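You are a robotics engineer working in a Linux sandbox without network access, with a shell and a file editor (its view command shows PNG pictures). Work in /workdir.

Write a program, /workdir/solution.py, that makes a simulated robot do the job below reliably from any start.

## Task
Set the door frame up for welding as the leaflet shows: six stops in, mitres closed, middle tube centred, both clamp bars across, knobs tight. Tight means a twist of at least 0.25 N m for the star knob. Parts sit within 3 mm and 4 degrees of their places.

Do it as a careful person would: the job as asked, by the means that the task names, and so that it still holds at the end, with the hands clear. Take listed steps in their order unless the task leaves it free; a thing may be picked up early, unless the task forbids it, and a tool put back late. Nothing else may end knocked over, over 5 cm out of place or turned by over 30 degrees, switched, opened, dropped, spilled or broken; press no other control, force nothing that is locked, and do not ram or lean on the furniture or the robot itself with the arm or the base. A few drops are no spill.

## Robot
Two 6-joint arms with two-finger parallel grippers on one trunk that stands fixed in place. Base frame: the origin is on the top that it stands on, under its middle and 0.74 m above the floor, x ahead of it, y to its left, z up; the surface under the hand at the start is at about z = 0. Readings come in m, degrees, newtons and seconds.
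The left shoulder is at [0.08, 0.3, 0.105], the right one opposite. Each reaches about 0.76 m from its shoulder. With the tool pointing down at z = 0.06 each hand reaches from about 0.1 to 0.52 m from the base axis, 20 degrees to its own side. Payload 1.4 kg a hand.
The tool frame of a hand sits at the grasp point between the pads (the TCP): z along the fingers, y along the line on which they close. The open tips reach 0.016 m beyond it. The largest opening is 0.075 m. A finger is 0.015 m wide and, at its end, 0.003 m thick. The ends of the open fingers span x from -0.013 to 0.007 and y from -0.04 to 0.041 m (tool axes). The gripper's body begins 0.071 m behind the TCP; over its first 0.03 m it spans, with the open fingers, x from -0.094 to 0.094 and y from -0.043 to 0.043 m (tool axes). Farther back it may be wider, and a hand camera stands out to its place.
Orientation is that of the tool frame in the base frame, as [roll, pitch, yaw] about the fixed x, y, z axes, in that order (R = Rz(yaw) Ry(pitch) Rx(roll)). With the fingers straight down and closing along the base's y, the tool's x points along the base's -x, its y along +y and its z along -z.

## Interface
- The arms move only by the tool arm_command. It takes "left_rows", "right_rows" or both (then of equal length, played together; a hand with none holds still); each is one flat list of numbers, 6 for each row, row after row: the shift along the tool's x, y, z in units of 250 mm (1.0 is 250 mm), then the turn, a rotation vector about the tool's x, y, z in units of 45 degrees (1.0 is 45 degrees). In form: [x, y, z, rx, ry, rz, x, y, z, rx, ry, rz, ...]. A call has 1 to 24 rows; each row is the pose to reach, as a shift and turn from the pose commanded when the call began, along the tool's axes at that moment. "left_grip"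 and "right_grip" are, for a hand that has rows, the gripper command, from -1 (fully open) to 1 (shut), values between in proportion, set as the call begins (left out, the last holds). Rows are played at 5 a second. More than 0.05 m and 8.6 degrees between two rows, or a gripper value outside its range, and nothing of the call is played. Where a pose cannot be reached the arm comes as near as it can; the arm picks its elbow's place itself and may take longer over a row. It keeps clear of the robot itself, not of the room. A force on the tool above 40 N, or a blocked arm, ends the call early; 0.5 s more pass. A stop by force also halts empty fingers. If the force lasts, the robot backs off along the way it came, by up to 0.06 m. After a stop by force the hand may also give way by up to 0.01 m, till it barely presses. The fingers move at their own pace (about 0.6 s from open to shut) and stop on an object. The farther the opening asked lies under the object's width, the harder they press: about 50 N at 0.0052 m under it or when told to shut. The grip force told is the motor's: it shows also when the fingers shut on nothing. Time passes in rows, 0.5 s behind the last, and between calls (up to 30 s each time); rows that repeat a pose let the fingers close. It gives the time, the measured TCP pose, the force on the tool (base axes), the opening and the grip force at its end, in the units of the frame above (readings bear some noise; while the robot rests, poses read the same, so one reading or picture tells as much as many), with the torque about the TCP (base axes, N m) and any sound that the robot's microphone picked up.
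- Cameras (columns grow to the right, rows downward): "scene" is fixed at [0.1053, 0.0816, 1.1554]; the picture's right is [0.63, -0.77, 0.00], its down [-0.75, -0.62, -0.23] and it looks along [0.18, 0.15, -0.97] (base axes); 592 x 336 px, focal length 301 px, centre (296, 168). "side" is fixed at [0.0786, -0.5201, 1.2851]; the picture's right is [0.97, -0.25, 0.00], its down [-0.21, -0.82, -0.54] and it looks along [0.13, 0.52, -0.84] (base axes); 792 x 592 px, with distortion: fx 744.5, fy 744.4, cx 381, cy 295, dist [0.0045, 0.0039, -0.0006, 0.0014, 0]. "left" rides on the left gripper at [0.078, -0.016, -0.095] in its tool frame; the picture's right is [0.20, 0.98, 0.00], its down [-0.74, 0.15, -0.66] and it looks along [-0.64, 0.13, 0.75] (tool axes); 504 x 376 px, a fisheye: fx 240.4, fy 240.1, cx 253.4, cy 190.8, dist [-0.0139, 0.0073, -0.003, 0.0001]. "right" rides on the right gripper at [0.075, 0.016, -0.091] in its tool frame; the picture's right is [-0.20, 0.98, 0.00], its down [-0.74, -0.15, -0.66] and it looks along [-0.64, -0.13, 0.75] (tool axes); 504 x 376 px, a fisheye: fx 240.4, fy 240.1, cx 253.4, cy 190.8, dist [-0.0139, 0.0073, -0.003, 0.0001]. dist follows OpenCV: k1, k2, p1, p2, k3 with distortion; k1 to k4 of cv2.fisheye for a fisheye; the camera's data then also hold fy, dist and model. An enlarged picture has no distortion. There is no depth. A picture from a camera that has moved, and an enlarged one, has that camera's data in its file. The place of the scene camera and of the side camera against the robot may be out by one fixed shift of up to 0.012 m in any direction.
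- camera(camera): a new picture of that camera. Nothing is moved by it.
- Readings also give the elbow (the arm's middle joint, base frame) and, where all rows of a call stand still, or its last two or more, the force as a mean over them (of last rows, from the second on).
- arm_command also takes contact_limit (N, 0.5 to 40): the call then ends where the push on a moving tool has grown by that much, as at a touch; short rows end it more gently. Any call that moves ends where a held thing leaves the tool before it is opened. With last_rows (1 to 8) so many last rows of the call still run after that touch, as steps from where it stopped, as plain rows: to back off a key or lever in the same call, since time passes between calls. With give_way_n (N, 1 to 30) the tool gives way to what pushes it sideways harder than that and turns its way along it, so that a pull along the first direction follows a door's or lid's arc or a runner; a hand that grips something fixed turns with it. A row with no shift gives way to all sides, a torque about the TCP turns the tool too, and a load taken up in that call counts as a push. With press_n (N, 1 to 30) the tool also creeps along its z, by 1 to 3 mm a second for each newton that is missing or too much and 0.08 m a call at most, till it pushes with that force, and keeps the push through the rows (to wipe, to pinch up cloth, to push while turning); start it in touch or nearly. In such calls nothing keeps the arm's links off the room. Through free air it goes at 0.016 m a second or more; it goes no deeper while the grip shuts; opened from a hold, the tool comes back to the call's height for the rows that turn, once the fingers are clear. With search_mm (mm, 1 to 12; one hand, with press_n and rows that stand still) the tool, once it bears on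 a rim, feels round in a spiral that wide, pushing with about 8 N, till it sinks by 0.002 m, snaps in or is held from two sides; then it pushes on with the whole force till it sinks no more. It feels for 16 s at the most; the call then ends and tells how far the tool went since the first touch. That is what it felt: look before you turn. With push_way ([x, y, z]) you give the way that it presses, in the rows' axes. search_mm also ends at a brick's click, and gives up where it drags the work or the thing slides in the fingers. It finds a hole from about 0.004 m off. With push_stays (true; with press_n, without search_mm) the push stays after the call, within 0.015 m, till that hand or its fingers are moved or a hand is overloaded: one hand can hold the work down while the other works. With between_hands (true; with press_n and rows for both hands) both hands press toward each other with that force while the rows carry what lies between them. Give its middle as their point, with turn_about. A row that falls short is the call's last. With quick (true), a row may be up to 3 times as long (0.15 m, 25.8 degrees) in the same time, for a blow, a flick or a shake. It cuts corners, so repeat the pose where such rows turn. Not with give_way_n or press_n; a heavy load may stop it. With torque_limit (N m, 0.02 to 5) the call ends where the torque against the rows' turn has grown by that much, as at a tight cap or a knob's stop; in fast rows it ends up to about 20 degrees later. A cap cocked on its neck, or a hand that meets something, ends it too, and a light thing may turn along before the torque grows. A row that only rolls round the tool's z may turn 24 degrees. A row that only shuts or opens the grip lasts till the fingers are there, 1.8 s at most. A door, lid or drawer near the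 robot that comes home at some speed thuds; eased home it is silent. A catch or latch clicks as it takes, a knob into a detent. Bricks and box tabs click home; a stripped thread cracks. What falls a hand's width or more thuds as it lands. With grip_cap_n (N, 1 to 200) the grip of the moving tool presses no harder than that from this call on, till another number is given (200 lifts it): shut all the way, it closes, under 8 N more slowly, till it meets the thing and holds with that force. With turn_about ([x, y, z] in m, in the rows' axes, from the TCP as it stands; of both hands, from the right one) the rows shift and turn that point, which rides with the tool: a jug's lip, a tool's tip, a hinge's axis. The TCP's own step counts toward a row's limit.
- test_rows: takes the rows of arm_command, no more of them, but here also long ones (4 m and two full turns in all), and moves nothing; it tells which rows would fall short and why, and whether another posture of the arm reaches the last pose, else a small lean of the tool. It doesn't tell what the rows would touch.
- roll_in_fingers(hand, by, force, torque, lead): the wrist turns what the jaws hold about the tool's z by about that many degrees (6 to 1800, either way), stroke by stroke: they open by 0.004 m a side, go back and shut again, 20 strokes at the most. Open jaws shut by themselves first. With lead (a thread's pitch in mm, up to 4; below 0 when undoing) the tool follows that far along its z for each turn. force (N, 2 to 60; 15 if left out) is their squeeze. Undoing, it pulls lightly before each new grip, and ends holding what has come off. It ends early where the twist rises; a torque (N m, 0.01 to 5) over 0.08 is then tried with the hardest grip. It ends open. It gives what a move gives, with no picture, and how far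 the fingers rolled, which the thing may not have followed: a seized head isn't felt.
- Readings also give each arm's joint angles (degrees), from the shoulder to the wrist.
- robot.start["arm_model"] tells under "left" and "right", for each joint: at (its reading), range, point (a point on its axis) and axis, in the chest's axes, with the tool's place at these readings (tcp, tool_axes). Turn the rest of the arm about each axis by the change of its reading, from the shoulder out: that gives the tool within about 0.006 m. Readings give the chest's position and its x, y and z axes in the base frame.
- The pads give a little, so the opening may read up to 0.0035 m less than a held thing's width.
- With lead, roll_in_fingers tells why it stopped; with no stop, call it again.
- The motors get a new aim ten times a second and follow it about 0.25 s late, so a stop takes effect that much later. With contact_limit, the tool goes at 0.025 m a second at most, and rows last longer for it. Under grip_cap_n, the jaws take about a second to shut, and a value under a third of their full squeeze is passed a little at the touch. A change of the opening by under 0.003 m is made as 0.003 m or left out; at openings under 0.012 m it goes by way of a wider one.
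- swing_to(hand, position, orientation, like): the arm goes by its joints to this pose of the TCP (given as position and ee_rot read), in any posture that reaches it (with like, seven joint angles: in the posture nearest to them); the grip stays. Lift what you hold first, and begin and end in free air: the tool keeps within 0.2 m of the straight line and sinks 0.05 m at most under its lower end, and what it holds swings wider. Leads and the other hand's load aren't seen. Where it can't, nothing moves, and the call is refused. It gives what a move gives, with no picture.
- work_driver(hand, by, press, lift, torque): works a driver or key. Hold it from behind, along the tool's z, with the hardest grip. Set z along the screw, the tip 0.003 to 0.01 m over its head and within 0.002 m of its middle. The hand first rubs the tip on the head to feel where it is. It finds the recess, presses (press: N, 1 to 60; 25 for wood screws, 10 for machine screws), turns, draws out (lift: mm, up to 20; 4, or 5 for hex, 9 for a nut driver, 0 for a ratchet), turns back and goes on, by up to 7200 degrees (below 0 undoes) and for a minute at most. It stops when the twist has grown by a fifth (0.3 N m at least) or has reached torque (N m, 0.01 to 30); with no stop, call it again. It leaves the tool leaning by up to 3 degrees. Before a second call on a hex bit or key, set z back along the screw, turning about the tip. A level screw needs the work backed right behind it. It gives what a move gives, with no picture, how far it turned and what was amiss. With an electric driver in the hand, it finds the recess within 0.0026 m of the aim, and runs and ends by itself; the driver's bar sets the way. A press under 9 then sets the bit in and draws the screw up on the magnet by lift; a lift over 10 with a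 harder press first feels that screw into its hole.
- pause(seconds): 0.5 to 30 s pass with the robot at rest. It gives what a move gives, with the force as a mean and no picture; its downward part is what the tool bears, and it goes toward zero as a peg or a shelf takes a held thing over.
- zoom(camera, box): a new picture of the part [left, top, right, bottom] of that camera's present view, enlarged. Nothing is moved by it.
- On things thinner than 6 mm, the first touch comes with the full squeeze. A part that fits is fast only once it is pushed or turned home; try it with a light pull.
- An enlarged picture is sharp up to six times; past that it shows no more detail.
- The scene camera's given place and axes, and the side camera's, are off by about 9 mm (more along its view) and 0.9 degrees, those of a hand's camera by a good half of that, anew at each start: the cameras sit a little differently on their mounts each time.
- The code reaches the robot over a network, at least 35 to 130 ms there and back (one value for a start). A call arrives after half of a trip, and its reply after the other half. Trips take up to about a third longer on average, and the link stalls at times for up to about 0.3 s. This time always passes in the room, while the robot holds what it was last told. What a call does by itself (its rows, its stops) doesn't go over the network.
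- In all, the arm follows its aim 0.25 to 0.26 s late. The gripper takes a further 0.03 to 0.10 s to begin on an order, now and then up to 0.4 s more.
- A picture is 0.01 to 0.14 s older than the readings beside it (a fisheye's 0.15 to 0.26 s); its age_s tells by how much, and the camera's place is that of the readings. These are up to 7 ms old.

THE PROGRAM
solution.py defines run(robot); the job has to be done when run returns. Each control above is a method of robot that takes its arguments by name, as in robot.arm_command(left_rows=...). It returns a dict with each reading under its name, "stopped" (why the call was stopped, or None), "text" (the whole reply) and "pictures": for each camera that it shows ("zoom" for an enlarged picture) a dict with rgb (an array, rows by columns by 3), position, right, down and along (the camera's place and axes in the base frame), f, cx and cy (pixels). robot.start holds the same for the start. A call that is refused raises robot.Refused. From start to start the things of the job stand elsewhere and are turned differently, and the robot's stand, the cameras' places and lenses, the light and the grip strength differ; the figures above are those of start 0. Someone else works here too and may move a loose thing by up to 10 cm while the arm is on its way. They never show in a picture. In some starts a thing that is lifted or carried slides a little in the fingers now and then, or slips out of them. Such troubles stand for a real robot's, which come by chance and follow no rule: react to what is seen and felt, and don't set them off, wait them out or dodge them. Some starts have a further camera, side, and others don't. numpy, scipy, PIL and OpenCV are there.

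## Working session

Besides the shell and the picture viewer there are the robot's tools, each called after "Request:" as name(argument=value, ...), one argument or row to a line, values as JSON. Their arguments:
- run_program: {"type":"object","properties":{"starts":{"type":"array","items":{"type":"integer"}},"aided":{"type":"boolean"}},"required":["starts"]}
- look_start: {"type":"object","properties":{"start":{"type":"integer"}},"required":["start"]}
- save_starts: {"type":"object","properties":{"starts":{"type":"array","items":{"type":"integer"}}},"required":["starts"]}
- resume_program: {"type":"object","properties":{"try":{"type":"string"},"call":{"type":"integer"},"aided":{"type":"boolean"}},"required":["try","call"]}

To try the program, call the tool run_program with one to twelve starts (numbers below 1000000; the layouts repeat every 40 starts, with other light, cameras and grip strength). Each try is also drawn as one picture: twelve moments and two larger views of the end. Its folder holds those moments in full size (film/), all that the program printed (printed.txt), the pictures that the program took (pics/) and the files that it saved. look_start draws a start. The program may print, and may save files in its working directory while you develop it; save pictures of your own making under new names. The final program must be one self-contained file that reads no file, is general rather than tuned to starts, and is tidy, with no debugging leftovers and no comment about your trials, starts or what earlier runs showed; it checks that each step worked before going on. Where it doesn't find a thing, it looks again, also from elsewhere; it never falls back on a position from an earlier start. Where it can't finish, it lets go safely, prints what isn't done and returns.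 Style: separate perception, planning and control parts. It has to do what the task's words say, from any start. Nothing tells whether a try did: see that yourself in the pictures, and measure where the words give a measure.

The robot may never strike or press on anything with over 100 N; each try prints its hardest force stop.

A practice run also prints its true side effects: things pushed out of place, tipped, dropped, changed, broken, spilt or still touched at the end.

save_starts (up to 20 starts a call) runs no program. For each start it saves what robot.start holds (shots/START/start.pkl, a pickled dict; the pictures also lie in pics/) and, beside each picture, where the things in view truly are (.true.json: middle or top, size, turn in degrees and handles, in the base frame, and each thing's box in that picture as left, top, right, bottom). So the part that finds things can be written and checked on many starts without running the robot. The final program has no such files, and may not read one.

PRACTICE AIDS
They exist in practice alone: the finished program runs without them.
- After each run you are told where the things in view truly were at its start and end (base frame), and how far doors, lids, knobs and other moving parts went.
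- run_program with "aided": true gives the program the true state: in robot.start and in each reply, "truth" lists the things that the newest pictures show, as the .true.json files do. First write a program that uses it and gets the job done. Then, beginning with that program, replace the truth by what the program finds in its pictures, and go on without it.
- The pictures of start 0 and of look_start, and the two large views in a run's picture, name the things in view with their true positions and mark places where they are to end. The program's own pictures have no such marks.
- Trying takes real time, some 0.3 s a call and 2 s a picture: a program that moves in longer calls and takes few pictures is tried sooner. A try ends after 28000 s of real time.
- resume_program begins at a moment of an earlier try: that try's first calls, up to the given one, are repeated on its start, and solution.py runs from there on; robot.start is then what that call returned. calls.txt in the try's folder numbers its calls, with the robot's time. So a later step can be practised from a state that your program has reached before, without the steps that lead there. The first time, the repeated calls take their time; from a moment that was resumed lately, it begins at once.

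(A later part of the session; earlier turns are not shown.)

```bash
cd /workdir && cat src/34_survey.py src/40_plan.py
```

```text
# ---- finding things on the table

def ramp(values, start, end):
    return np.clip((values - start) / (end - start), 0, 1).astype(np.float32)


class TableMap:
    """A view laid flat on a level just over the table, with its colours told apart against the wood's."""
    CELL, LEVEL = 2 * MM, 0.02
    LOW, HIGH = np.array([-0.1, -1.05]), np.array([0.95, 1.05])

    def __init__(self, view, table):
        self.view = view
        xs, ys = (np.arange(low, high, self.CELL) for low, high in zip(self.LOW, self.HIGH))
        self.points = at_height(lattice(xs, ys), self.LEVEL).reshape(len(xs), len(ys), 3)
        pixels = view.pixels(self.points)
        self.seen = view.shows(pixels) & (angle_between(view.eye - self.points, Z) < 65)
        tone = np.log(sample(cv2.GaussianBlur(view.rgb.astype(np.float32), (0, 0), 0.8), pixels) + 8)
        tone = tone @ np.array([[1, 0, 1 / 3], [-1, 1, 1 / 3], [0, -1, 1 / 3]], np.float32)
        self.on_table = self.inside(table) & self.seen
        usual = np.median(tone[self.on_table], 0) if self.on_table.any() else 0
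        self.red, self.yellow, self.light = np.moveaxis(tone - usual, -1, 0)
        self.wood = self.seen & (abs(self.red) < 0.07) & (abs(self.yellow) < 0.1)

    def inside(self, outline):
        cells = np.clip((outline[:, :2] - self.LOW) / self.CELL, -1e4, 1e4)[:, ::-1].round().astype(np.int32)
        return cv2.fillConvexPoly(np.zeros(self.seen.shape, np.uint8), cv2.convexHull(cells), 1) > 0

    def covered_by(self, bodies):
        """The cells that show the bodies."""
        eye, covered = self.view.eye, np.zeros_like(self.seen)
        for body in bodies:
            for solid in body.shape.solids:
                rays = apply(body.pose, solid.corners) - eye
                covered |= self.inside(eye + rays * (self.LEVEL - eye[2]) / np.minimum(rays[:, 2:], -0.02))
        return covered

    def colour(self, name, plate):
        """How much each cell has of a colour. Steel and dark things on the plate show only by their brightness."""
        if name == 'brass':
            return ramp(self.yellow, 0.08, 0.22)
        if name == 'red':
            return ramp(self.red, 0.15, 0.3)
        grey, on_plate = ramp(self.yellow, -0.08, -0.17) * ramp(self.red, 0.05, -0.03), self.covered_by([plate])
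        lighter = self.light - (np.median(self.light[on_plate & self.seen]) if (on_plate & self.seen).any() else 0)
        if name == 'steel':
            return grey * np.where(on_plate, ramp(lighter, 0.05, 0.25), ramp(self.light, -0.45, -0.15))
        return grey * np.where(on_plate, ramp(lighter, -0.08, -0.25), ramp(self.light, 0.05, -0.15))

    def match(self, values, patches, yaws):
        """Correlates cell values with weighted oblongs at several yaws. Returns the best score and yaw of each cell."""
        half = int(max(abs(outline).max() for outline, _ in patches) * 1.1 / self.CELL) + 12
        scores = np.full(values.shape, -1, np.float32)
        best = np.zeros_like(scores)
        for yaw in yaws:
            kernel = np.zeros((2 * half + 1, 2 * half + 1), np.float32)
            for outline, weight in patches:
                corners = (apply(turn(Z, yaw), at_height(outline, 0))[:, 1::-1] / self.CELL + half) * 16
                patch = cv2.fillConvexPoly(0 * kernel, corners.round().astype(np.int32), 1, shift=4)
                kernel += weight * patch / patch.sum()
            score = cv2.filter2D(values, -1, kernel, borderType=cv2.BORDER_CONSTANT)
            best, scores = np.where(score > scores, yaw, best), np.maximum(score, scores)
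        return scores, best


def find_table(flat, plate):
    """The outline of the wood round the plate."""
    wood = cv2.morphologyEx(flat.wood.astype(np.uint8), cv2.MORPH_OPEN, np.ones((9, 9), np.uint8))
    _, labels = cv2.connectedComponents(wood)
    near = (norm(flat.points - plate.position) < 0.35) & (wood > 0)
    cells = np.isin(labels, np.flatnonzero(np.bincount(labels[near]) > 1000))
    points = flat.view.on_level(flat.view.pixels(flat.points[cells]), 0)
    return cv2.convexHull(points[:, :2].astype(np.float32))[:, 0].astype(float)


def find_leaflet(flat, world):
    """The leaflet, by the lower edge of its board on the wood; None if it does not show."""
    paper = np.where(flat.covered_by(world.bodies()) | ~flat.seen, 0.3, ~flat.wood).astype(np.float32)
    patches = [(oblong(5, 45, -200, 200), 1), (oblong(-30, -15, -200, 200), -0.4),
               (oblong(-15, 10, 220, 240), -0.3), (oblong(-15, 10, -240, -220), -0.3)]
    scores, yaws = flat.match(paper, [(outline * MM, weight) for outline, weight in patches], np.arange(-40, 41, 2.5))
    cell = np.unravel_index((scores * flat.on_table * (flat.points[..., 0] > 0.3)).argmax(), scores.shape)
    leaflet = Body(LEAFLET, pose(at_height(flat.points[cell][:2], 0)) @ turn(Z, yaws[cell]))
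    leaflet.pose, _ = fit_body(leaflet, [flat.view], [8 * MM, 8 * MM, 0, 0, 0, 1.5], world.bodies())
    return leaflet if scores[cell] > 0.55 else None


def identify(kind, views, point, yaw, world, others):
    """Tries each way that a part may lie at a point seen in the views. Returns the best part and its share of edges."""
    eye, level = views[0].eye, world.level_under(point)
    best, found = 0, (None, 0)
    for index, (rest, turns) in enumerate(kind.rests):
        spot = eye + (point - eye) * (level + rest[2, 3] + 6 * MM - eye[2]) / (point[2] - eye[2])
        for extra in turns:
            part = Part(kind, pose([spot[0], spot[1], level]) @ turn(Z, yaw + extra) @ rest)
            swing = 10 if len(turns) > 2 else 2.5 * (kind is not STOP)
            part.pose, share = fit_body(part, views, [4 * MM, 4 * MM, 0.5 * MM, 0, 0, swing], others)
            score = (share - 0.25) * unhidden(part, views, others) - 0.05 * bool(index)
            if score > best:
                best, found = score, (part, share)
    return found


def find_parts(flat, world, kind, count, others, enlarge):
    """Up to count parts of a kind that are not yet in the world, the surest first.

    The function enlarge gives sharper views of some points.
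    """
    free = flat.on_table & ~flat.covered_by([*others, *world.bodies(world.plate)])
    values = flat.colour(kind.colour, world.plate) * free
    x, y = kind.patch / 2 - MM
    gap, rim = (12 * MM if x > y else 5 * MM), 5 * MM
    patches = [(oblong(-x, x, -y, y), 1), (oblong(x + gap, x + gap + rim, -y, y), -0.35),
               (oblong(-x - gap - rim, -x - gap, -y, y), -0.35),
               (oblong(-x, x, y + rim, y + 2 * rim), -0.25), (oblong(-x, x, -y - 2 * rim, -y - rim), -0.25)]
    scores, yaws = flat.match(values, patches, np.arange(0, 180, 4) if x > y else (0, 45))
    found = []
    for _ in range(count + 3):
        cell = np.unravel_index(scores.argmax(), scores.shape)
        if scores[cell] < 0.25:
            break
        around = oblong(-x - 2 * y, x + 2 * y, -2 * y, 2 * y) if x > y else ring(2 * y)
        around = apply(pose(flat.points[cell]) @ turn(Z, yaws[cell]), at_height(around, 0))
        part, share = identify(kind, enlarge(around), flat.points[cell], yaws[cell], world, [*others, *world.bodies()])
        if share > 0.4:
            found.append((share + scores[cell], part))
        scores[flat.inside(around)] = 0
    return [part for _, part in sorted(found, key=lambda entry: -entry[0])[:count]]


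def find_furniture(view):
    """The world without its loose parts; corrects the view's camera by the plate. None if the plate does not show."""
    plate = find_drilled(view, PLATE, HOLES, PLATE_TOP)
    if plate is None:
        return None
    world = World(plate.pose)
    align_on_plate([view], world, 0.01, 0.6, searches=1)
    world.rack = find_drilled(view, RACK, RACK_HOLES, RACK_TOP, [world.plate])
    world.table = find_table(TableMap(view, world.table), world.plate)
    world.leaflet = find_leaflet(TableMap(view, world.table), world)
    world.wall = Body(WALL, pose(world.table[:, 0].max() * X))
    return world


def update_parts(view, world, others, enlarge):
    """Forgets the parts that are no longer where they were, and looks for all that are missing."""
    for part in world.parts[::-1]:
        around = [*others, *world.bodies(part)]
        if unhidden(part, [view], around) > 0.5:
            if fit_body(part, [view], [1.5 * MM] * 2 + [0.3 * MM, 0, 0, 1], around)[1] < 0.42:
                world.parts.remove(part)
    flat = TableMap(view, world.table)
    for kind, seats in STEPS:
        missing = len(seats) - len(world.of_kind(kind))
        if missing > 0:
            world.parts += find_parts(flat, world, kind, missing, others, enlarge)


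def refit_seated(views, world, others):
    """Measures anew how the tubes and bars lie in their seats."""
    align_on_plate(views, world, 1 * MM, 0.05, others)
    for part in world.parts:
        if part.seat and part.kind not in (STOP, KNOB):
            seat = world.seat_pose(part.kind, part.seat)
            place, share = fit_body(part, views, [2 * MM, 2 * MM, 0, 0, 0, 1.5], [*others, *world.bodies(part)], seat[:3, :3])
            if share > 0.4:
                part.pose = place


# ======================================================================================
# Planning
# ======================================================================================

HOVER = 0.045           # a hand looks from this far over its work, and comes and goes straight up and down
LINK_RADIUS = 0.045


def obstacles(world, models, hand, without=None):
    """What one arm has to keep clear of while the other is parked."""
    return [*world.bodies(without), *(model.trunk(None if name == hand else PARKED) for name, model in models.items())]


def room_for(points, bodies, limit=0.02):
    return np.minimum(clearance(points, bodies, limit), points[..., 2])


def hand_margin(points):
    """The room that points of the hand need: little at the fingertips, more farther up."""
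    return np.interp(points[:, 2], [-0.07, 0.005], [4 * MM, 1.2 * MM])


def straight(model, start, end, step):
    """Joint angles that take the tool from one pose to another in steps of a given length."""
    move = as_step(inverse(start) @ end)
    count = int(max(norm(move[:3]), 0.1 * norm(move[3:])) / step) + 1
    path = model.solve(np.array([start @ small_move(move * (i + 1) / count) for i in range(count)]))
    if not np.isfinite(path).all():
        raise Trouble('a place is out of reach')
    return path


# ---- ways through the air

def path_room(model, path, points, bodies):
    """The least room that the arm and points riding with its tool have along a path, at each of its samples."""
    samples = [path[:1]]
    for start, end in zip(path, path[1:]):
        count = int(abs((end - start) * [1, 1, 1, 0.6, 0.6, 0.4]).max() / 2) + 1
        samples.append(np.linspace(start, end, count + 1)[1:])
    q = np.concatenate(samples)
    links = clearance(model.links(q), bodies, 0.02 + LINK_RADIUS) - LINK_RADIUS
    return np.minimum(room_for(apply(model.tool(q), points), bodies).min(1), links.min(1))


def plan_path(model, start, goal, points, bodies):
    """A low way between two postures that keeps clear; rises and draws the arm in as far as needed."""
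    def way_out(q, lift, tuck):
        lifted = model.solve(raised(model.tool(q), lift))
        lifted = lifted if joint_room(lifted) > 0 else q
        return [q, lifted, lifted + tuck * (PARKED - lifted) * [0, 1, 1, 1, 1, 0]]

    best, found = 2 * MM, None
    for lift, tuck in ((0, 0), (0.025, 0), (0.05, 0), (0, 0.3), (0.05, 0.3), (0, 0.6), (0.05, 0.6), (0, 1), (0.08, 1)):
        path = np.array(way_out(start, lift, tuck) + way_out(goal, lift, tuck)[::-1])
        room = path_room(model, path, points, bodies)
        if room.min() >= min(0.018, room[0] - MM, room[-1] - MM) and (room[4:-4] > 0.01).all():
            return path[1:]
        if room[2:].min() > best:
            best, found = room[2:].min(), path[1:]
    if found is None:
        raise Trouble('no free way for the arm')
    return found


def calibration_postures(model, world, bodies, count=10):
    """Postures, as unlike each other as can be, from which the hand's camera sees the plate."""
    q = np.random.default_rng(0).uniform([-40, 0, 40, 35, 62, -100], [70, 55, 110, 84, 118, 100], (6000, 6))
    tools = model.tool(q)
    cameras = tools @ model.mount @ turn(X, 15)
    aims = world.plate.position - cameras[:, :3, 3]
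    good = ((abs(tools[:, 2, 3] - 0.16) < 0.04) & (abs(tools[:, 0, 3] - 0.33) < 0.13)
            & (angle_between(tools[:, :3, 2], -Z) < 35) & (angle_between(aims, cameras[:, :3, 2]) < 24))
    good[good] = room_for(apply(tools[good], hand_shape(model.hand, 75).corners), bodies, 0.04).min(1) > 0.035
    q = q[good & (norm(aims) <= max(0.27, np.sort(norm(aims[good]))[:26].max()))]
    chosen = [0]
    for _ in range(count - 1):
        chosen.append(norm((q[:, None] - q[chosen]) / [1, 1, 1, 1, 0.7, 2]).min(1).argmax())
    return sorted(q[chosen], key=lambda posture: posture[5])


# ---- grasps, and ways of a part to its seat

class Hold:
    """How one hand holds a part that lies at a pose: the tool in the part's frame, and how far to open."""

    def __init__(self, site, hand, at, grasp, width, opening):
        self.site, self.hand, self.at, self.grasp, self.width, self.opening = site, hand, at, grasp, width, opening

    @property
    def tool(self):
        return self.at @ self.grasp


class Site:
    """A pose of a part with the cost of each hand, twin and grasp there.

    Costs are first rough, and are made exact only for the holds that a plan wants.
    """
    GAPS = ((16 * MM, 0), (11 * MM, 0.3), (7 * MM, 0.9))     # the jaws' spare opening and its cost

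    def __init__(self, world, models, kind, at, part=None, seat=None):
        self.models, self.kind, self.part, self.seat = models, kind, part, seat
        self.poses, self.holds = at @ kind.twins, {}
        self.bodies = {hand: obstacles(world, models, hand, part) for hand in HANDS}
        self.costs = np.array([self._rough_costs(hand) for hand in HANDS])

    def _tools(self, spin):
        return self.poses[:, None] @ turn(Z, -spin) @ self.kind.grasps

    def _rough_costs(self, hand):
        stroke, tools = self.kind.stroke if self.seat else 0, self._tools(0)
        lean = angle_between(tools[..., :3, 2], -Z)
        corners = hand_shape(hand, round(self.kind.widths.min() / MM) + 7).corners
        good = lean < (21 if stroke else 62)
        good[good] = (tools[good][:, 2, :3] @ corners.T + tools[good][:, 2, 3:] > hand_margin(corners)).all(1)
        room = np.full(lean.shape, 90.0)
        for height, spin in [(0, 0), (HOVER, 0)] + [(0, spin) for spin in range(30, stroke + 1, 30)]:
            q = self.models[hand].solve(raised(self._tools(spin)[good], height))
            room[good] = np.minimum(room[good], joint_room(q))
            good &= room > 2.5
        if good.any() and (self.part or self.seat):
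            good[good] = (clearance(apply(tools[good], corners), self.bodies[hand], 5 * MM) > hand_margin(corners)).all(1)
        return np.where(good, (lean / (25 if self.seat else 35)) ** 2 + np.maximum(1 - room / 12, 0) ** 2, np.inf)

    def best_hold(self, side, grasp):
        """The cheapest hold with a hand and grasp, or None if looking closer has changed its cost."""
        key = side, self.costs[side, :, grasp].argmin(), grasp
        if key not in self.holds:
            self.holds[key], extra = self._look_closer(list(HANDS)[side], self.poses[key[1]], grasp)
            self.costs[key] += extra
            if extra:
                return None
        return self.holds[key]

    def _look_closer(self, hand, at, index):
        grasp, width, model = self.kind.grasps[index], self.kind.widths[index], self.models[hand]
        tools = raised(at @ grasp, np.array([0, 0.012, 0.025, HOVER]))
        if clearance(model.links(model.solve(tools)), self.bodies[hand], 0.06).min() > LINK_RADIUS:
            for gap, cost in self.GAPS:
                skin = hand_shape(hand, round((width + gap) / MM)).skin
                spare = (room_for(apply(tools, skin), self.bodies[hand], 8 * MM) - hand_margin(skin)).min()
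                if spare > 0 and Body(self.kind.shape, at).distance(apply(tools[0], skin), 3 * MM).min() > 2 * MM:
                    return Hold(self, hand, at, grasp, width, width + gap), cost + max(0.6 - spare / (4 * MM), 0)
        return None, np.inf


def free_poses(world, models, kind, part, rests):
    """Poses on bare table where a part may be put down: the roomiest in each patch of the table."""
    spots = at_height(lattice(np.arange(0.12, 0.52, 0.02), np.arange(-0.7, 0.71, 0.02)), 0)
    spots = spots[[world.room_on_table(spot) > kind.shape.reach + 0.05 for spot in spots]]
    bodies = [*world.bodies(part), *(model.trunk() for model in models.values())]
    line = np.linspace(-X, X, 9) * (kind.patch[0] - kind.patch[1]) / 2 + 4 * MM * Z
    patches = np.unique((spots[:, :2] / [0.13, 0.17]).round(), axis=0, return_inverse=True)[1].ravel()
    found = []
    for rest in rests:
        upright = rest[2, 2] > 0.9
        for yaw in np.arange(0, 360 / len(kind.twins) if upright else 360, 30):
            places = pose(spots) @ turn(Z, yaw)
            room = clearance(apply(places, line), bodies, 0.07).min(1) - kind.patch[1] / 2
            for patch in np.unique(patches[room > 0.025]):
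                found.append(places[np.argmax(room * (patches == patch))] @ rest)
    return found


def cheapest_move(kind, starts, goals, relays):
    """The first move of the cheapest way from a start to a goal, with up to three stops on the table.

    Returns the holds for picking up and for putting down, or None.
    """
    ends, sites = [*goals, *relays], [*goals, *relays, *starts]
    costs = np.array([site.costs.min(1) for site in sites]) + kind.costs / 2
    for _ in range(1500):
        onward = np.r_[np.zeros(len(goals)), np.full(len(relays), np.inf)]
        for _ in range(4):
            putting = costs[:len(ends)] + onward[:, None, None]
            total = (costs + putting.min(0)).reshape(len(sites), -1)
            onward[len(goals):] = total[len(goals):len(ends)].min(1) + RELAY_COST
        here = len(ends) + total[len(ends):].min(1).argmin()
        if total[here].min() == np.inf:
            return None
        holds = []
        while here >= len(goals) and len(holds) < 8:
            side, grasp = divmod(total[here].argmin(), len(kind.grasps))
            there = putting[:, side, grasp].argmin()
            for index in (here, there):
                holds.append(sites[index].best_hold(side, grasp))
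                costs[index] = sites[index].costs.min(1) + kind.costs / 2
            here = there
        if all(holds):
            return holds[:2], total[len(ends):].min()
    return None


RELAY_COST = 4


def plan_move(world, models, parts, seats):
    """The next move that brings one of some parts of a kind to, or nearer to, one of the seats."""
    kind = parts[0].kind
    starts = [Site(world, models, kind, part.pose, part=part) for part in parts]
    own = parts[0] if len(parts) == 1 else None
    goals = [Site(world, models, kind, world.plate.pose @ at, own, name) for name, at in seats.items()]
    found = cheapest_move(kind, starts, goals, [])
    if found is None or found[1] > RELAY_COST + 1:
        rests = [rest for rest, _ in kind.rests[:1 + (found is None)]]
        relays = [Site(world, models, kind, at) for at in free_poses(world, models, kind, own, rests)]
        found = cheapest_move(kind, starts, goals, relays) or found
    return found and found[0]
```

```bash
cd /workdir && cat src/50_control.py; cat dev/debug.py
```

```text
# ======================================================================================
# Control
# ======================================================================================

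class Stopped(Trouble):
    """The robot ended a move early."""


def fewest_joints(J, error):
    """Joint changes that take most of an error away, using no more joints than pays."""
    best = (np.inf, None)
    for used in itertools.product((False, True), repeat=6):
        part = J * used
        change = np.linalg.solve(part.T @ part + 0.5 * np.eye(6), part.T @ error)
        cost = ((error - part @ change) ** 2).sum() + 0.25 * sum(used) + 0.5 * change @ change
        if any(used) and cost < best[0]:
            best = (cost, change)
    return best[1]


class Arm:
    """Drives one arm by its joints and makes up for their friction and backlash.

    A joint trails its command by a lag that depends on the way it last moved, and the link
    trails the motor by the backlash. Joint angles in and out of this class are the links'.
    """
    LAG = np.array([[-0.42, -1.25, -1.40, -1.35, -1.0, -0.75], [0.42, 1.15, 0.90, 1.30, 1.0, 0.75]])
    BACKLASH = np.array([0.16, 0.10, 0.03, 0.21, 0.25, 0.20])
    BREAKAWAY = np.array([0.25, 0.35, 0.30, 0.35, 0.30, 0.25])      # what a pulse needs beyond the lag
    REST = 0.75                                                     # share of the lag kept at rest
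    ROW_SHIFT, ROW_TURN = 0.042, np.radians(7.8)

    def __init__(self, robot, hand):
        self.robot, self.hand = robot, hand
        self._take(robot.start)
        self.eye = View(robot.start['pictures'][hand])
        self.model = ArmModel(hand, inverse(self.read_pose) @ self.eye.given)
        self.lag, self.breakaway = self.LAG.copy(), np.tile(self.BREAKAWAY, (2, 1))
        self.way, self.command = np.ones(6), self.read
        self.load = None            # the part in the fingers
        self.held = None            # its pose in the tool frame

    # ---- state

    def _take(self, reply):
        rotation = Rotation.from_euler('xyz', reply[self.hand + '_ee_rot'], degrees=True).as_matrix()
        self.read_pose = pose(reply[self.hand + '_position'], rotation)
        self.read = joint_angles(self.hand, self.read_pose)
        if not np.isfinite(self.read).all():
            self.read = np.delete(np.array(reply[self.hand + '_joint angles'], float), 2)
        self.width, self.reply = reply[self.hand + '_width'], reply

    @property
    def q(self):
        return self.read - self.BACKLASH * self.way

    @property
    def tool(self):
        return self.model.tool(self.q)

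    @property
    def load_pose(self):
        return self.tool @ self.held

    @property
    def fingers(self):
        return Body(finger_shape(round(self.width / MM)), self.tool)

    @staticmethod
    def _friction(q):
        """How the friction scales with the posture: the shoulder's grows with the reach."""
        scale = np.ones(6)
        scale[1] = 0.5 + 0.66 * np.sin(np.radians(q[1])) + 0.35 * np.sin(np.radians(q[1] + q[2] - ELBOW_BEND))
        return np.maximum(scale, 0.5)

    def _command_for(self, q, share=1.0):
        return q + self.BACKLASH * self.way + share * np.where(self.way > 0, self.lag[1], self.lag[0]) * self._friction(q)

    # ---- calls

    def anchor(self):
        """Gives the arm an absolute command, from which the relative rows count. Needs free air."""
        q = np.clip(self.read, JOINT_MIN + 1, JOINT_MAX - 1)
        T = tool_pose(self.hand, q)
        self._take(self.robot.swing_to(
            hand=self.hand, position=T[:3, 3].tolist(), like=np.insert(q, 2, 0).tolist(),
            orientation=Rotation.from_matrix(T[:3, :3]).as_euler('xyz', degrees=True).tolist()))
        self.command = q

    def _play(self, commands, **options):
        """Plays joint commands as rows, split where a row or a call would be too long."""
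        joints = [self.command]
        for q in np.clip(commands, JOINT_MIN + 0.3, JOINT_MAX - 0.3):
            for count in itertools.count(1):
                between = np.linspace(joints[-1], q, count + 1)
                T = tool_pose(self.hand, between)
                steps = as_step(inverse(T[:-1]) @ T[1:])
                if norm(steps[:, :3]).max() < self.ROW_SHIFT and norm(steps[:, 3:]).max() < self.ROW_TURN:
                    break
            joints += list(between[1:])
        joints = np.array(joints[1:])
        for batch in np.array_split(joints, -(-len(joints) // 18)):
            steps = as_step(inverse(tool_pose(self.hand, self.command)) @ tool_pose(self.hand, batch))
            rows = steps / np.repeat([0.25, np.pi / 4], 3)
            self._take(self.robot.arm_command(**{self.hand + '_rows': rows.ravel().tolist()}, **options))
            self.command = batch[-1]
            if self.reply['stopped']:
                self.command = self.read.copy()
                raise Stopped(self.reply['stopped'])

    # ---- moves

    def follow(self, path, free=True, **options):
        """Moves through joint angles; in free air the joints' lags are learnt from the outcome."""
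        last, command, commands, travel = self.q, self.command, [], np.zeros(6)
        for q in path:
            moving, before = abs(q - last) > 0.08, self.way
            self.way = np.where(moving, np.sign(q - last), self.way)
            if (self.way != before).any() or not commands:
                commands.append(np.where(moving & ((self.way != before) | (not commands)),
                                         self._command_for(last, self.REST), command))
            command = np.where(moving, self._command_for(q), command)
            commands.append(command)
            travel = travel * (self.way == before) + moving * abs(q - last)
            last = np.where(moving, q, last)
        self._play(commands + [command], **options)
        if free:
            seen = (self.command - self.read) / self._friction(self.read)
            for joint in np.flatnonzero(travel > 0.8):
                side = int(self.way[joint] > 0)
                usual = self.LAG[side, joint]
                self.lag[side, joint] += 0.3 * (np.clip(seen[joint], usual - 0.8, usual + 0.8) - self.lag[side, joint])

    def move_to(self, tool, step=0.012, **options):
        self.follow(straight(self.model, self.tool, tool, step), **options)

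    def nudge(self, change):
        """Moves joints by fractions of a degree: a short pulse breaks each loose, friction stops it."""
        before, moving = self.q, change != 0
        self.way = np.where(moving, np.sign(change), self.way)
        side, joints = (self.way > 0).astype(int), np.arange(6)
        rest = np.where(moving, self._command_for(before, self.REST), self.command)
        pulse = self._command_for(before + 1.2 * change) + self.way * self.breakaway[side, joints]
        after = self._command_for(before + change, self.REST)
        self._play([rest, np.where(moving, pulse, rest), np.where(moving, after, rest)])
        short = (change - (self.q - before)) * self.way
        self.breakaway[side, joints] += moving * np.clip(0.6 * short, -0.15, 0.15)
        self.breakaway = np.clip(self.breakaway, -0.3, 0.9)

    def settle(self, target, point=None, shift=0.5 * MM, height=MM, lean=0.6, spin=0.4, rounds=12):
        """Brings the tool to a pose, judged at a point that rides with it. Tells whether it got there."""
        point = target[:3, 3] if point is None else point
        scale = np.array([shift, shift, height, lean, lean, spin])
        for _ in range(rounds):
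            wanted = target @ inverse(self.tool)
            here = apply(inverse(wanted), point[None])[0]
            error = np.r_[point - here, np.degrees(as_step(wanted)[3:])] / scale
            if max(norm(error[:2]), abs(error[2]), norm(error[3:5]), abs(error[5])) < 1:
                return True
            self.nudge(np.clip(fewest_joints(self.model.jacobian(self.q, here) / scale[:, None], error), -2, 2))
        return False

    def carry_to(self, at, step=0.012, **options):
        self.move_to(at @ inverse(self.held), step, **options)

    def settle_load(self, at, **precision):
        return self.settle(at @ inverse(self.held), at[:3, 3], **precision)

    def set_opening(self, opening, rows=4, **options):
        self._play([self.command] * rows, **{self.hand + '_grip': 1 - 2 * min(opening / FULL_OPENING, 1)}, **options)

    # ---- pictures

    def look(self, points=None, margin=0):
        """A picture from the hand: the whole, or enlarged round some points."""
        camera = self.eye.camera = self.tool @ self.model.mount
        if points is None:
            picture = self.robot.camera(camera=self.hand)['pictures'][self.hand]
        else:
            pixels, border = self.eye.pixels(points), margin / self.eye.pixel_size(points).mean()
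            low = np.clip(pixels.min(0) - border, 0, self.eye.size - 20)
            high = np.clip(pixels.max(0) + border, low + 20, self.eye.size)
            picture = self.robot.zoom(camera=self.hand, box=[*map(float, low), *map(float, high)])['pictures']['zoom']
        return View(picture, camera)


def close_ups(robot, scene, points):
    """The sharpest pictures that the scene camera gives of some points, in tiles."""
    pixels, size = scene.pixels(points), scene.size / 6
    counts = np.ceil(np.ptp(pixels, axis=0) / size).astype(int)
    first = np.clip((pixels.min(0) + pixels.max(0) - counts * size) / 2, 0, scene.size - counts * size)
    corners = first + lattice(*map(range, counts)) * size
    replies = [robot.zoom(camera='scene', box=np.r_[corner, corner + size].tolist()) for corner in corners]
    return [View(reply['pictures']['zoom'], scene.camera) for reply in replies]


def overview(robot, tiles=3):
    """A sharp picture of all that the scene camera sees."""
    whole = robot.camera(camera='scene')['pictures']['scene']
    size = np.array(whole['rgb'].shape[1::-1]) / tiles
    boxes = [np.r_[corner * size, (corner + 1) * size].tolist() for corner in lattice(range(tiles), range(tiles))]
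    return View(stitch(whole, [robot.zoom(camera='scene', box=box)['pictures']['zoom'] for box in boxes], tiles))


# ---- development hooks
import pickle, time, traceback, builtins
np.set_printoptions(linewidth=200, suppress=True, precision=2)
_LOG = open('log.txt', 'w'); _S = dict(n=0, depth=0, t=0., calls=0, job=None, ims=[], sheet=0)
def log(*a):
    builtins.print('%5.0f %4d' % (_S['t'], _S['calls']), ' ' * _S['depth'], *a, file=_LOG, flush=True)
def print(*a):
    log('PRINT', *a); builtins.print(*a); _S['prints'] = _S.get('prints', 0) + 1
    if _S['prints'] > _S.get('maxprints', 5): raise SystemExit
def _st(T):
    s = as_step(T); return np.r_[s[:3] * 1e3, np.degrees(s[3:])].round(1)
def _wrap(cls, name, before=None, after=None):
    f = getattr(cls, name)
    def g(self, *a, **k):
        if before: log(name, before(self, *a, **k))
        _S['depth'] += 1
        try: r = f(self, *a, **k)
        finally: _S['depth'] -= 1
        if after: log(name, '->', after(self, r, *a, **k))
        return r
    setattr(cls, name, g)
def _overlay(view, body, others, size=300):
    P = view.pixels(visible_marks(body, view, others)[0]); k = size / view.size.max()
    im = np.zeros((size, size, 3), np.uint8); r = cv2.resize(view.rgb[:, :, ::-1], None, fx=k, fy=k, interpolation=cv2.INTER_AREA); im[:r.shape[0], :r.shape[1]] = r[:size, :size]
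    for p in (P + .5) * k - .5: cv2.circle(im, tuple((p * 16).round().astype(int).tolist()), 8, (0, 0, 255), -1, cv2.LINE_AA, 4)
    return im
def _flush():
    ims = _S['ims']
    if not ims: return
    ims += [ims[0] * 0] * (-len(ims) % 5)
    cv2.imwrite('sheet%02d.jpg' % _S['sheet'], np.vstack([np.hstack(ims[i:i + 5]) for i in range(0, len(ims), 5)])); _S['sheet'] += 1; _S['ims'] = []
_fit = fit_body
def fit_body(body, views, spread, others=(), *a, **k):
    p, s = _fit(body, views, spread, others, *a, **k)
    if views[0].size.max() < 600 and _S.get('ready') and not _S.get('quiet'):
        name = getattr(getattr(body, 'kind', None), 'name', 'plate'); _S['n'] += 1
        log('fit#%d' % _S['n'], name, 'share %.2f' % s, 'moved', np.r_[(p[:3, 3] - body.position) * 1e3, _st(p @ inverse(body.pose))[3:]].round(1))
        im = _overlay(views[0], Body(body.shape, p), others); cv2.putText(im, '%d %.2f' % (_S['n'], s), (3, 14), 0, .5, (255, 0, 0), 2); _S['ims'].append(im)
        if len(_S['ims']) == 20: _flush()
    return p, s
def _take_after(self, reply, f=Arm._take):
    f(self, reply); _S['t'] = reply.get('time', 0)
    if reply.get('stopped'): log('STOPPED', reply['stopped'])
    for line in reply.get('text', '').split('\n'):
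        if 'sound' in line or 'heard' in line: log('SOUND', line[:200])
Arm._take = _take_after
def _err(arm, T): return 'err', np.r_[(arm.tool - T)[:3, 3] * 1e3, _st(arm.tool @ inverse(T))[3:]].round(1), 'F', arm.reply[arm.hand + '_force']
def _fmt(t): return ' '.join(map(str, t))
_wrap(Arm, 'move_to', after=lambda s, r, T, *a, **k: _fmt(_err(s, T)))
_wrap(Arm, 'settle', after=lambda s, r, T, *a, **k: _fmt((r, *_err(s, T))))
_wrap(Arm, 'set_opening', after=lambda s, r, o, *a, **k: '%.1f w %.1f' % (o * 1e3, s.width * 1e3))
def _h(s, h): return '%s %s %s at %s lean %d gap %d q %s' % (h.hand, h.site.kind.name, h.site.seat, (h.at[:3, 3] * 1e3).round(), angle_between(h.tool[:3, 2], -Z), round((h.opening - h.width) * 1e3), s.models[h.hand].solve(h.tool).round())
_wrap(Job, 'move', before=lambda s, a, b: _h(s, a) + ' ==> ' + _h(s, b))
_wrap(Job, 'sink', before=lambda *a: '', after=lambda s, r, *a: r)
def _parts(s, *a): return ' '.join('%s%s%s' % (p.kind.name.replace(' ', '')[:5], (p.position * 1e3).round().astype(int).tolist(), '+' if p.seat else '') for p in s.world.parts) + ' n=%d' % len(s.world.parts)
def _seated(s):
    out = []
    for p in s.world.parts:
        if p.seat and p.kind is not STOP:
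            seat = s.world.seat_pose(p.kind, p.seat); T = p.pose @ p.kind.twins; T = T[(T[:, :3, 0] @ seat[:3, 0]).argmax()]
            e = np.r_[(inverse(s.world.plate.pose) @ T)[:2, 3] * 1e3, _st(inverse(seat) @ T)[5]]
            out.append('%s(%.1f %.1f %.1f|%.1f)' % (p.kind.name[:3], *e, misfit(p.kind, p.pose, seat) * 1e3))
    return ' '.join(out)
def _loose(s): return ' '.join('%s%s' % (p.kind.name.replace(' ', '')[:5], (p.position * 1e3).round().astype(int).tolist()) for p in s.world.parts if not p.seat)
def _surveyed(s, r):
    now = _loose(s); before = _S.get('loose', ''); _S['loose'] = now
    new = ' '.join(x for x in now.replace(', ', ',').split() if x not in before.replace(', ', ',').split())
    _save(s)
    return 'n=%d new: %s seated: %s' % (len(s.world.parts), new, _seated(s))
_wrap(Job, 'survey', after=_surveyed)
_KINDS = {k.name: k for k, _ in STEPS}
def _save(job, extra=None):
    w = job.world; fix = lambda d: {k: v for k, v in d.items() if isinstance(v, (np.ndarray, float, int, str, type(None)))}
    st = dict(extra=extra, scene=job.scene.camera, table=w.table, furn={n: getattr(w, n) and getattr(w, n).pose for n in ('plate', 'rack', 'leaflet', 'wall')},
              parts=[(p.kind.name, fix(vars(p))) for p in w.parts], pics={n: dict(v.picture, rgb=v.rgb.shape) for n, v in [('scene', job.scene)] + [(h, a.eye) for h, a in job.arms.items()]},
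              arms={h: (fix(vars(a)), fix(vars(a.model)), a.load and w.parts.index(a.load)) for h, a in job.arms.items()})
    pickle.dump(st, open('ck_%d.pkl' % _S['calls'], 'wb'))
def _restore(robot, blob, calls):
    import base64; st = pickle.loads(base64.b64decode(blob)); _S.update(calls=calls, ready=1)
    start = dict(robot.start); start['pictures'] = {n: dict(p, rgb=np.zeros(p['rgb'], np.uint8)) for n, p in st['pics'].items()}
    for h in HANDS:
        for k, v in (('_position', [.4, 0, .1]), ('_ee_rot', [180, 0, 180]), ('_width', 0), ('_joint angles', [0] * 7)): start.setdefault(h + k, v)
    robot.start = start; job = Job(robot); job.scene.camera = st['scene']; w = job.world = World(st['furn']['plate']); w.table = st['table']
    for n, shape in (('rack', RACK), ('leaflet', LEAFLET), ('wall', WALL)):
        if st['furn'][n] is not None: setattr(w, n, Body(shape, st['furn'][n]))
    for name, d in st['parts']: w.parts.append(Part(_KINDS[name], d['pose'])); vars(w.parts[-1]).update(d)
    for h, (a, m, load) in st['arms'].items():
        arm = job.arms[h]; vars(arm).update(a); vars(arm.model).update(m); arm.load = None if load is None else w.parts[load]
    return job, st['extra']
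_so = Job.screw_on
def _screw(self, arm, hold):
    _save(self, dict(hand=hold.hand, at=hold.at, grasp=hold.grasp, width=hold.width, opening=hold.opening)); log('screw_on', arm.q, _st(inverse(hold.at) @ arm.load_pose)); return _so(self, arm, hold)
Job.screw_on = _screw
_DATA = []
_pl = Arm._play
def _play(self, commands, **k):
    r0, c0 = self.read, self.command
    try: _pl(self, commands, **k)
    finally: _DATA.append((self.hand, self.load and self.load.kind.name, _S.get('in'), r0, c0, self.read, self.command, self.way.copy(), np.array(commands)[-3:]))
Arm._play = _play
def _tag(name):
    f = getattr(Arm, name)
    def g(self, *a, **k):
        _S['in'] = name + ('' if k.get('free', True) else '!')
        try: return f(self, *a, **k)
        finally: _S['in'] = None
    setattr(Arm, name, g)
_tag('follow'); _tag('nudge')
_wrap(Job, 'get_ready', after=lambda s, r: (_S.update(ready=1), _fmt((s.world.plate.position, _parts(s))))[1])
_wrap(Job, 'inspect', after=lambda s, r, arm, part, seat, *a: _fmt((part.kind.name, _st(inverse(seat) @ part.pose))))
_cal = calibrate
def calibrate(model, sightings, rest):
    e = _cal(model, sightings, rest); log('calibrate', model.hand, len(sightings), '%.2f' % e, model.zero, model.foot[:3, 3] * 1e3); return e
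class _Robot:
    def __init__(self, r): self._r = r
    def __getattr__(self, n):
        v = getattr(self._r, n)
        if n in ('start', 'Refused'): return v
        def g(*a, **k):
            _S['calls'] += 1; return v(*a, **k)
        return g
_run = run
def run(robot):
    t0 = time.time()
    try: globals().get('_resume', _run)(_Robot(robot))
    except SystemExit: log('exit')
    except Exception: log(traceback.format_exc()); builtins.print(traceback.format_exc()[-600:])
    log('END real %.0f cpu %.0f' % (time.time() - t0, time.process_time())); _flush(); pickle.dump(_DATA, open('moves.pkl', 'wb'))
```

```bash
cd /workdir && cat src/60_job.py; cat dev/k1.py
```

```text
# ======================================================================================
# The job
# ======================================================================================

class Surprise(Trouble):
    """A look from close by has changed the world; the job plans anew."""


class Job:
    """Sets the frame up step by step; after any trouble it looks again and goes on from what it sees."""

    def __init__(self, robot):
        self.robot, self.world = robot, None
        self.scene = View(robot.start['pictures']['scene'])
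        self.arms = {hand: Arm(robot, hand) for hand in HANDS}
        self.models = {hand: arm.model for hand, arm in self.arms.items()}

    # ---- getting about

    def travel(self, arm, q):
        """Takes one arm through the air to a posture, with the other one parked."""
        for other in self.arms.values():
            if other is not arm and q is not PARKED:
                self.park(other)
        points = hand_shape(arm.hand, round(arm.width / MM)).skin[::4]
        if arm.load:
            points = np.r_[points, apply(arm.held, arm.load.shape.skin[::2])]
        arm.follow(plan_path(arm.model, arm.q, q, points, obstacles(self.world, self.models, arm.hand, arm.load)))

    def hover_over(self, arm, tool):
        arm.model.fix = np.eye(4)
        q = arm.model.solve(raised(tool, HOVER))
        if not np.isfinite(q).all():
            raise Trouble('a place is out of reach')
        self.travel(arm, q)

    def park(self, arm):
        arm.model.fix = np.eye(4)
        if abs(arm.q - PARKED).max() > 4:
            self.travel(arm, PARKED)

    # ---- looking

    def get_ready(self):
        rest = {hand: arm.q for hand, arm in self.arms.items()}
        for arm in self.arms.values():
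            arm.anchor()
            arm.follow([np.r_[arm.q[0], PARKED[1:]], PARKED])
        view = overview(self.robot)
        self.world = find_furniture(view)
        self.scene.camera = view.camera
        update_parts(view, self.world, [model.trunk(PARKED) for model in self.models.values()], self.enlarge)
        for hand, arm in self.arms.items():
            self.calibrate(arm, rest[hand])

    def calibrate(self, arm, rest):
        world, sightings = self.world, []
        for q in calibration_postures(arm.model, world, obstacles(world, self.models, arm.hand)):
            self.travel(arm, q)
            view = arm.look(apply(world.plate.pose, HOLES), 0.015)
            if match_holes(view, world.plate.pose) and align_on_plate([view], world, 3 * MM, 1)[1] > 0.4:
                sightings.append((arm.q, view.camera))
        calibrate(arm.model, sightings, rest)

    def enlarge(self, points):
        return close_ups(self.robot, self.scene, points)

    def survey(self):
        for arm in self.arms.values():
            self.park(arm)
        trunks = [model.trunk(PARKED) for model in self.models.values()]
        if any(part.seat and part.kind is not STOP for part in self.world.parts):
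            frame = apply(self.world.plate.pose, at_height(oblong(-0.085, 0.085, -0.135, 0.135), 0.01))
            refit_seated(self.enlarge(frame), self.world, trunks)
        view = overview(self.robot)
        view.camera = self.scene.camera
        update_parts(view, self.world, trunks, self.enlarge)

    def sight_plate(self, arm, near):
        """Corrects the arm's model by what its camera sees of the plate round a point."""
        view = arm.look(near + at_height(ring(0.085, 8), 0))
        if arm.load:
            arm.load.pose = arm.load_pose
        fix, share = align_on_plate([view], self.world, 2.5 * MM, 0.5, [arm.fingers], searches=1)
        if share < 0.35:
            raise Trouble('the plate does not show')
        arm.model.fix = fix @ arm.model.fix

    def sight_part(self, arm, part):
        """Finds a part under the hand again and corrects the arm's model by it."""
        others = [arm.fingers, *self.world.bodies(part)]
        view = arm.look(part.corners, 0.02)
        found, share = fit_body(part, [view], [4 * MM, 4 * MM, 3 * MM, 0, 0, 3], others, searches=3)
        if share < 0.4:
            self.world.parts.remove(part)
            self.world.parts += find_parts(TableMap(arm.look(), self.world.table), self.world, part.kind, 1, [arm.fingers],
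                                           lambda points: [arm.look(points, 0.02)])
            raise Surprise(f'a {part.kind.name} does not lie as thought')
        shift = pose(part.position - found[:3, 3])
        arm.model.fix, part.pose = shift @ arm.model.fix, shift @ found

    def sight_load(self, arm, slide=2.5 * MM):
        """Finds how the held part sits in the fingers, where it may have slid by so much."""
        part = arm.load
        part.pose = arm.load_pose
        view = arm.look(part.corners, 0.008)
        spread = [slide, 0.8 * MM, slide, 0.5, slide / 0.00125, 0.5]
        part.pose, share = fit_body(part, [view], spread, [arm.fingers], arm.tool[:3, :3], searches=3)
        if share < 0.35:
            raise Trouble(f'the {part.kind.name} does not show in the fingers')
        arm.held = inverse(arm.tool) @ part.pose

    # ---- handling

    def grip(self, hold, in_seat):
        """Comes down on a part and shuts the fingers on it."""
        arm, part = self.arms[hold.hand], hold.site.part
        twin = inverse(part.pose) @ hold.at
        arm.set_opening(hold.opening, rows=1)
        self.hover_over(arm, hold.tool)
        if in_seat:
            self.sight_plate(arm, part.position)
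        else:
            self.sight_part(arm, part)
        part.pose = part.pose @ twin
        tool = part.pose @ hold.grasp
        slack = (hold.opening - hold.width) / 8
        for height in (0.022, 0):
            arm.move_to(raised(tool, height))
            if in_seat and not height:
                arm.settle(tool, shift=0.7 * MM, height=1.5 * MM)
            else:
                arm.settle(raised(tool, height), shift=slack, height=1.5 * MM + height, lean=1.2, spin=1, rounds=6)
        arm.set_opening(0)
        if abs(arm.width + 1.5 * MM - hold.width) > 4.5 * MM:
            raise Trouble(f'the fingers missed a {part.kind.name}')
        arm.load, arm.held, part.seat = part, inverse(arm.tool) @ part.pose, None
        arm.held = pose(-Y * (arm.held @ pose(hold.grasp[:3, 3]))[1, 3]) @ arm.held

    def release(self, arm, opening, at):
        arm.set_opening(opening)
        arm.load.pose, arm.load = at, None

    def put_down(self, arm, hold):
        self.sight_load(arm)
        arm.carry_to(raised(hold.at, 0.01))
        arm.settle_load(raised(hold.at, 0.01), shift=3 * MM, height=2 * MM, lean=1.2, spin=2, rounds=3)
        arm.carry_to(raised(hold.at, -4 * MM), 3 * MM, free=False)
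        self.release(arm, hold.opening, hold.at)

    def sink(self, arm, seat):
        """Lowers the load into a seat stage by stage. Tells whether it got down, or landed on something."""
        kind = arm.load.kind
        for index, stage in enumerate(kind.stages):
            at = seat @ pose(stage)
            arm.carry_to(at, 4 * MM, free=index == 0)
            short = arm.load_pose[2, 3] - max(at[2, 3], seat[2, 3])
            if index and short > 9 * MM:
                break
            if index == 0 or (short < 3 * MM and kind.slack < 4 * MM):
                arm.settle_load(at, shift=kind.slack if index else 0.5 * MM, height=1.2 * MM, spin=np.degrees(0.4 * kind.leeway / kind.shape.reach))
        return arm.load_pose[2, 3] - max(at[2, 3], seat[2, 3]) < (7 if kind is KNOB else 3) * MM

    def lower_into(self, arm, seat):
        for offset in np.r_[[[0, 0], [0, 0]], ring(1.5 * MM, 4)]:
            self.sight_load(arm)
            self.sight_plate(arm, seat[:3, 3])
            if self.sink(arm, seat @ pose(at_height(offset, 0))):
                return
            arm.carry_to(raised(seat, HOVER))
        raise Trouble(f'a {arm.load.kind.name} does not go into its place')

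    def push_to_stops(self, arm, hold):
        """Shuts the fingers part of the way, off the tube's middle, so that one of them pushes it to its stops."""
        outward = hold.at[:3, 1]
        aside = (arm.tool[:3, 3] - hold.at[:3, 3]) @ outward
        target = pose(outward * (3.2 * MM - aside)) @ arm.tool
        arm.move_to(target, free=False)
        arm.settle(target, shift=0.6 * MM, height=2 * MM, lean=1, spin=1, rounds=6)
        arm.set_opening(hold.width + 4 * MM)
        arm.set_opening(hold.opening)

    def move(self, start, goal):
        """Takes a part from one place to the next."""
        arm, part = self.arms[start.hand], start.site.part
        kind, seat = part.kind, goal.site.seat
        near = seat and kind not in (STOP, KNOB) and misfit(kind, part.pose, goal.at) < 6 * MM
        self.grip(start, near)
        if near:
            self.sight_load(arm, slide=0)
            at = goal.at @ pose(kind.stages[-1])
            arm.settle_load(at, shift=min(kind.slack, 0.4 * kind.leeway), height=1.5 * MM, spin=np.degrees(0.4 * kind.leeway / kind.shape.reach))
        else:
            arm.move_to(raised(arm.tool, HOVER))
            self.hover_over(arm, goal.tool)
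            if seat:
                self.lower_into(arm, goal.at)
            else:
                self.put_down(arm, goal)
        if seat:
            if kind is KNOB:
                self.screw_on(arm, goal)
            self.release(arm, goal.opening, goal.at)
            part.seat, part.tries = seat, part.tries + 1
            if kind is LONG_TUBE:
                self.push_to_stops(arm, goal)
        arm.move_to(raised(arm.tool, HOVER))
        if seat and kind is STOP:
            self.inspect(arm, part, goal.at)

    def inspect(self, arm, part, seat):
        self.sight_plate(arm, seat[:3, 3])
        view = arm.look(part.corners, 0.008)
        spread = [0.3 * MM, 0.3 * MM, 3 * MM, 1, 1, 0]
        part.pose, share = fit_body(part, [view], spread, [arm.fingers, *self.world.bodies(part)], seat[:3, :3])

    def screw_on(self, arm, hold):
        raise SystemExit

    # ---- the whole

    def let_go(self):
        for arm in self.arms.values():
            if abs(arm.q - PARKED).max() > 4:
                arm.set_opening(min(arm.width + 0.014, FULL_OPENING))
                arm.load = None
                arm.move_to(raised(arm.tool, 0.03))

    def next_move(self):
        """The holds for the next move of the first step that is not done, or None."""
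        world = self.world
        for kind, _ in STEPS:
            for part in world.of_kind(kind):
                leeway = min(kind.leeway + 0.3 * MM * max(part.tries - 2, 0), 2.6 * MM)
                if part.seat and misfit(kind, part.pose, world.seat_pose(kind, part.seat)) > leeway:
                    move = plan_move(world, self.models, [part], {part.seat: dict(STEPS)[kind][part.seat]})
                    if move:
                        return move
            seats = world.open_seats(kind)
            if seats:
                loose = [part for part in world.of_kind(kind) if not part.seat]
                move = loose and plan_move(world, self.models, loose, seats)
                if move:
                    return move
                print('no plan', kind.name)

    def work(self):
        up_to_date = True
        for _ in range(60):
            try:
                if not up_to_date:
                    self.survey()
                up_to_date = False
                move = self.next_move()
                if not move:
                    return
                self.move(*move)
            except Surprise as trouble:
                print(trouble)
                up_to_date = True
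            except Trouble as trouble:
                print(trouble)
                self.let_go()


def run(robot):
    job = Job(robot)
    job.get_ready()
    job.work()
def _body(job, ex):
    arm = job.arms[ex['hand']]; h = arm.hand; seat = ex['at']; R = job.robot
    def show(tag, truth=False):
        r = arm.reply; t = ''
        if truth:
            T = R.camera(camera=h).get('truth', [])
            t = [(x['centre'][2], x['yaw']) for x in T if ('knob' in x['name'] or 'bar' in x['name']) and norm(np.array(x['centre'][:2]) - [.35, -.05]) < .03]
        log(tag, 'at', _st(inverse(seat) @ arm.load_pose), 'lag', (arm.command - arm.read).round(1), 'F', r[h + '_force'], 'T', r[h + '_ft_torque'], 'w %.1f' % (arm.width * 1e3), t,
            [l for l in r['text'].split('\n') if not l.startswith(('left', 'right', 'chest', 'time', 'stopped'))] or '')
    def turned(a, z=0): return seat @ turn(Z, -np.asarray(a, float)) @ pose(z * Z) @ inverse(arm.held)
    def angle(): return -_st(inverse(seat) @ arm.load_pose)[5]
    def stroke(a, b, z=0, step=6, **k):
        try: arm.follow(arm.model.solve(turned(np.linspace(a, b, int(abs(b - a) / step) + 2)[1:], z)), **k)
        except Stopped as e: return True
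    def regrip():
        arm.set_opening(.054); a = angle(); stroke(a, a - 120, MM)
        arm.settle(turned(a - 120, MM), shift=1.5 * MM, height=1.5 * MM, lean=1, spin=3, rounds=3); arm.set_opening(0); show('grip')
    z = 5 * MM; tight = False
    for i in range(26):
        while angle() < 112 and not tight:
            stopped = stroke(angle(), 120, z, free=False, torque_limit=.6); show('stroke %d' % i, i % 3 == 0 or stopped)
            if stopped:
                stroke(angle(), angle() + 4, z, free=False); show('probe', True)
                tight = abs(arm.reply[h + '_ft_torque'][2]) > .25
        if tight: break
        z = MM; regrip()
    if angle() > 70:
        arm.set_opening(.054); a = angle(); stroke(a, a - 60, MM); arm.settle(turned(a - 60, MM), shift=1.5 * MM, height=1.5 * MM, lean=1, spin=3, rounds=3); arm.set_opening(0); show('grip', True)
    a = angle()
    for k in range(1, 22):
        arm._play([arm._command_for(arm.model.solve(turned(a + 3 * k, MM)))] * 3); show('more %d' % (3 * k), True)
        if abs(arm.reply[h + '_ft_torque'][2]) > 2.5: break
    arm.set_opening(.054); show('end', True)
```

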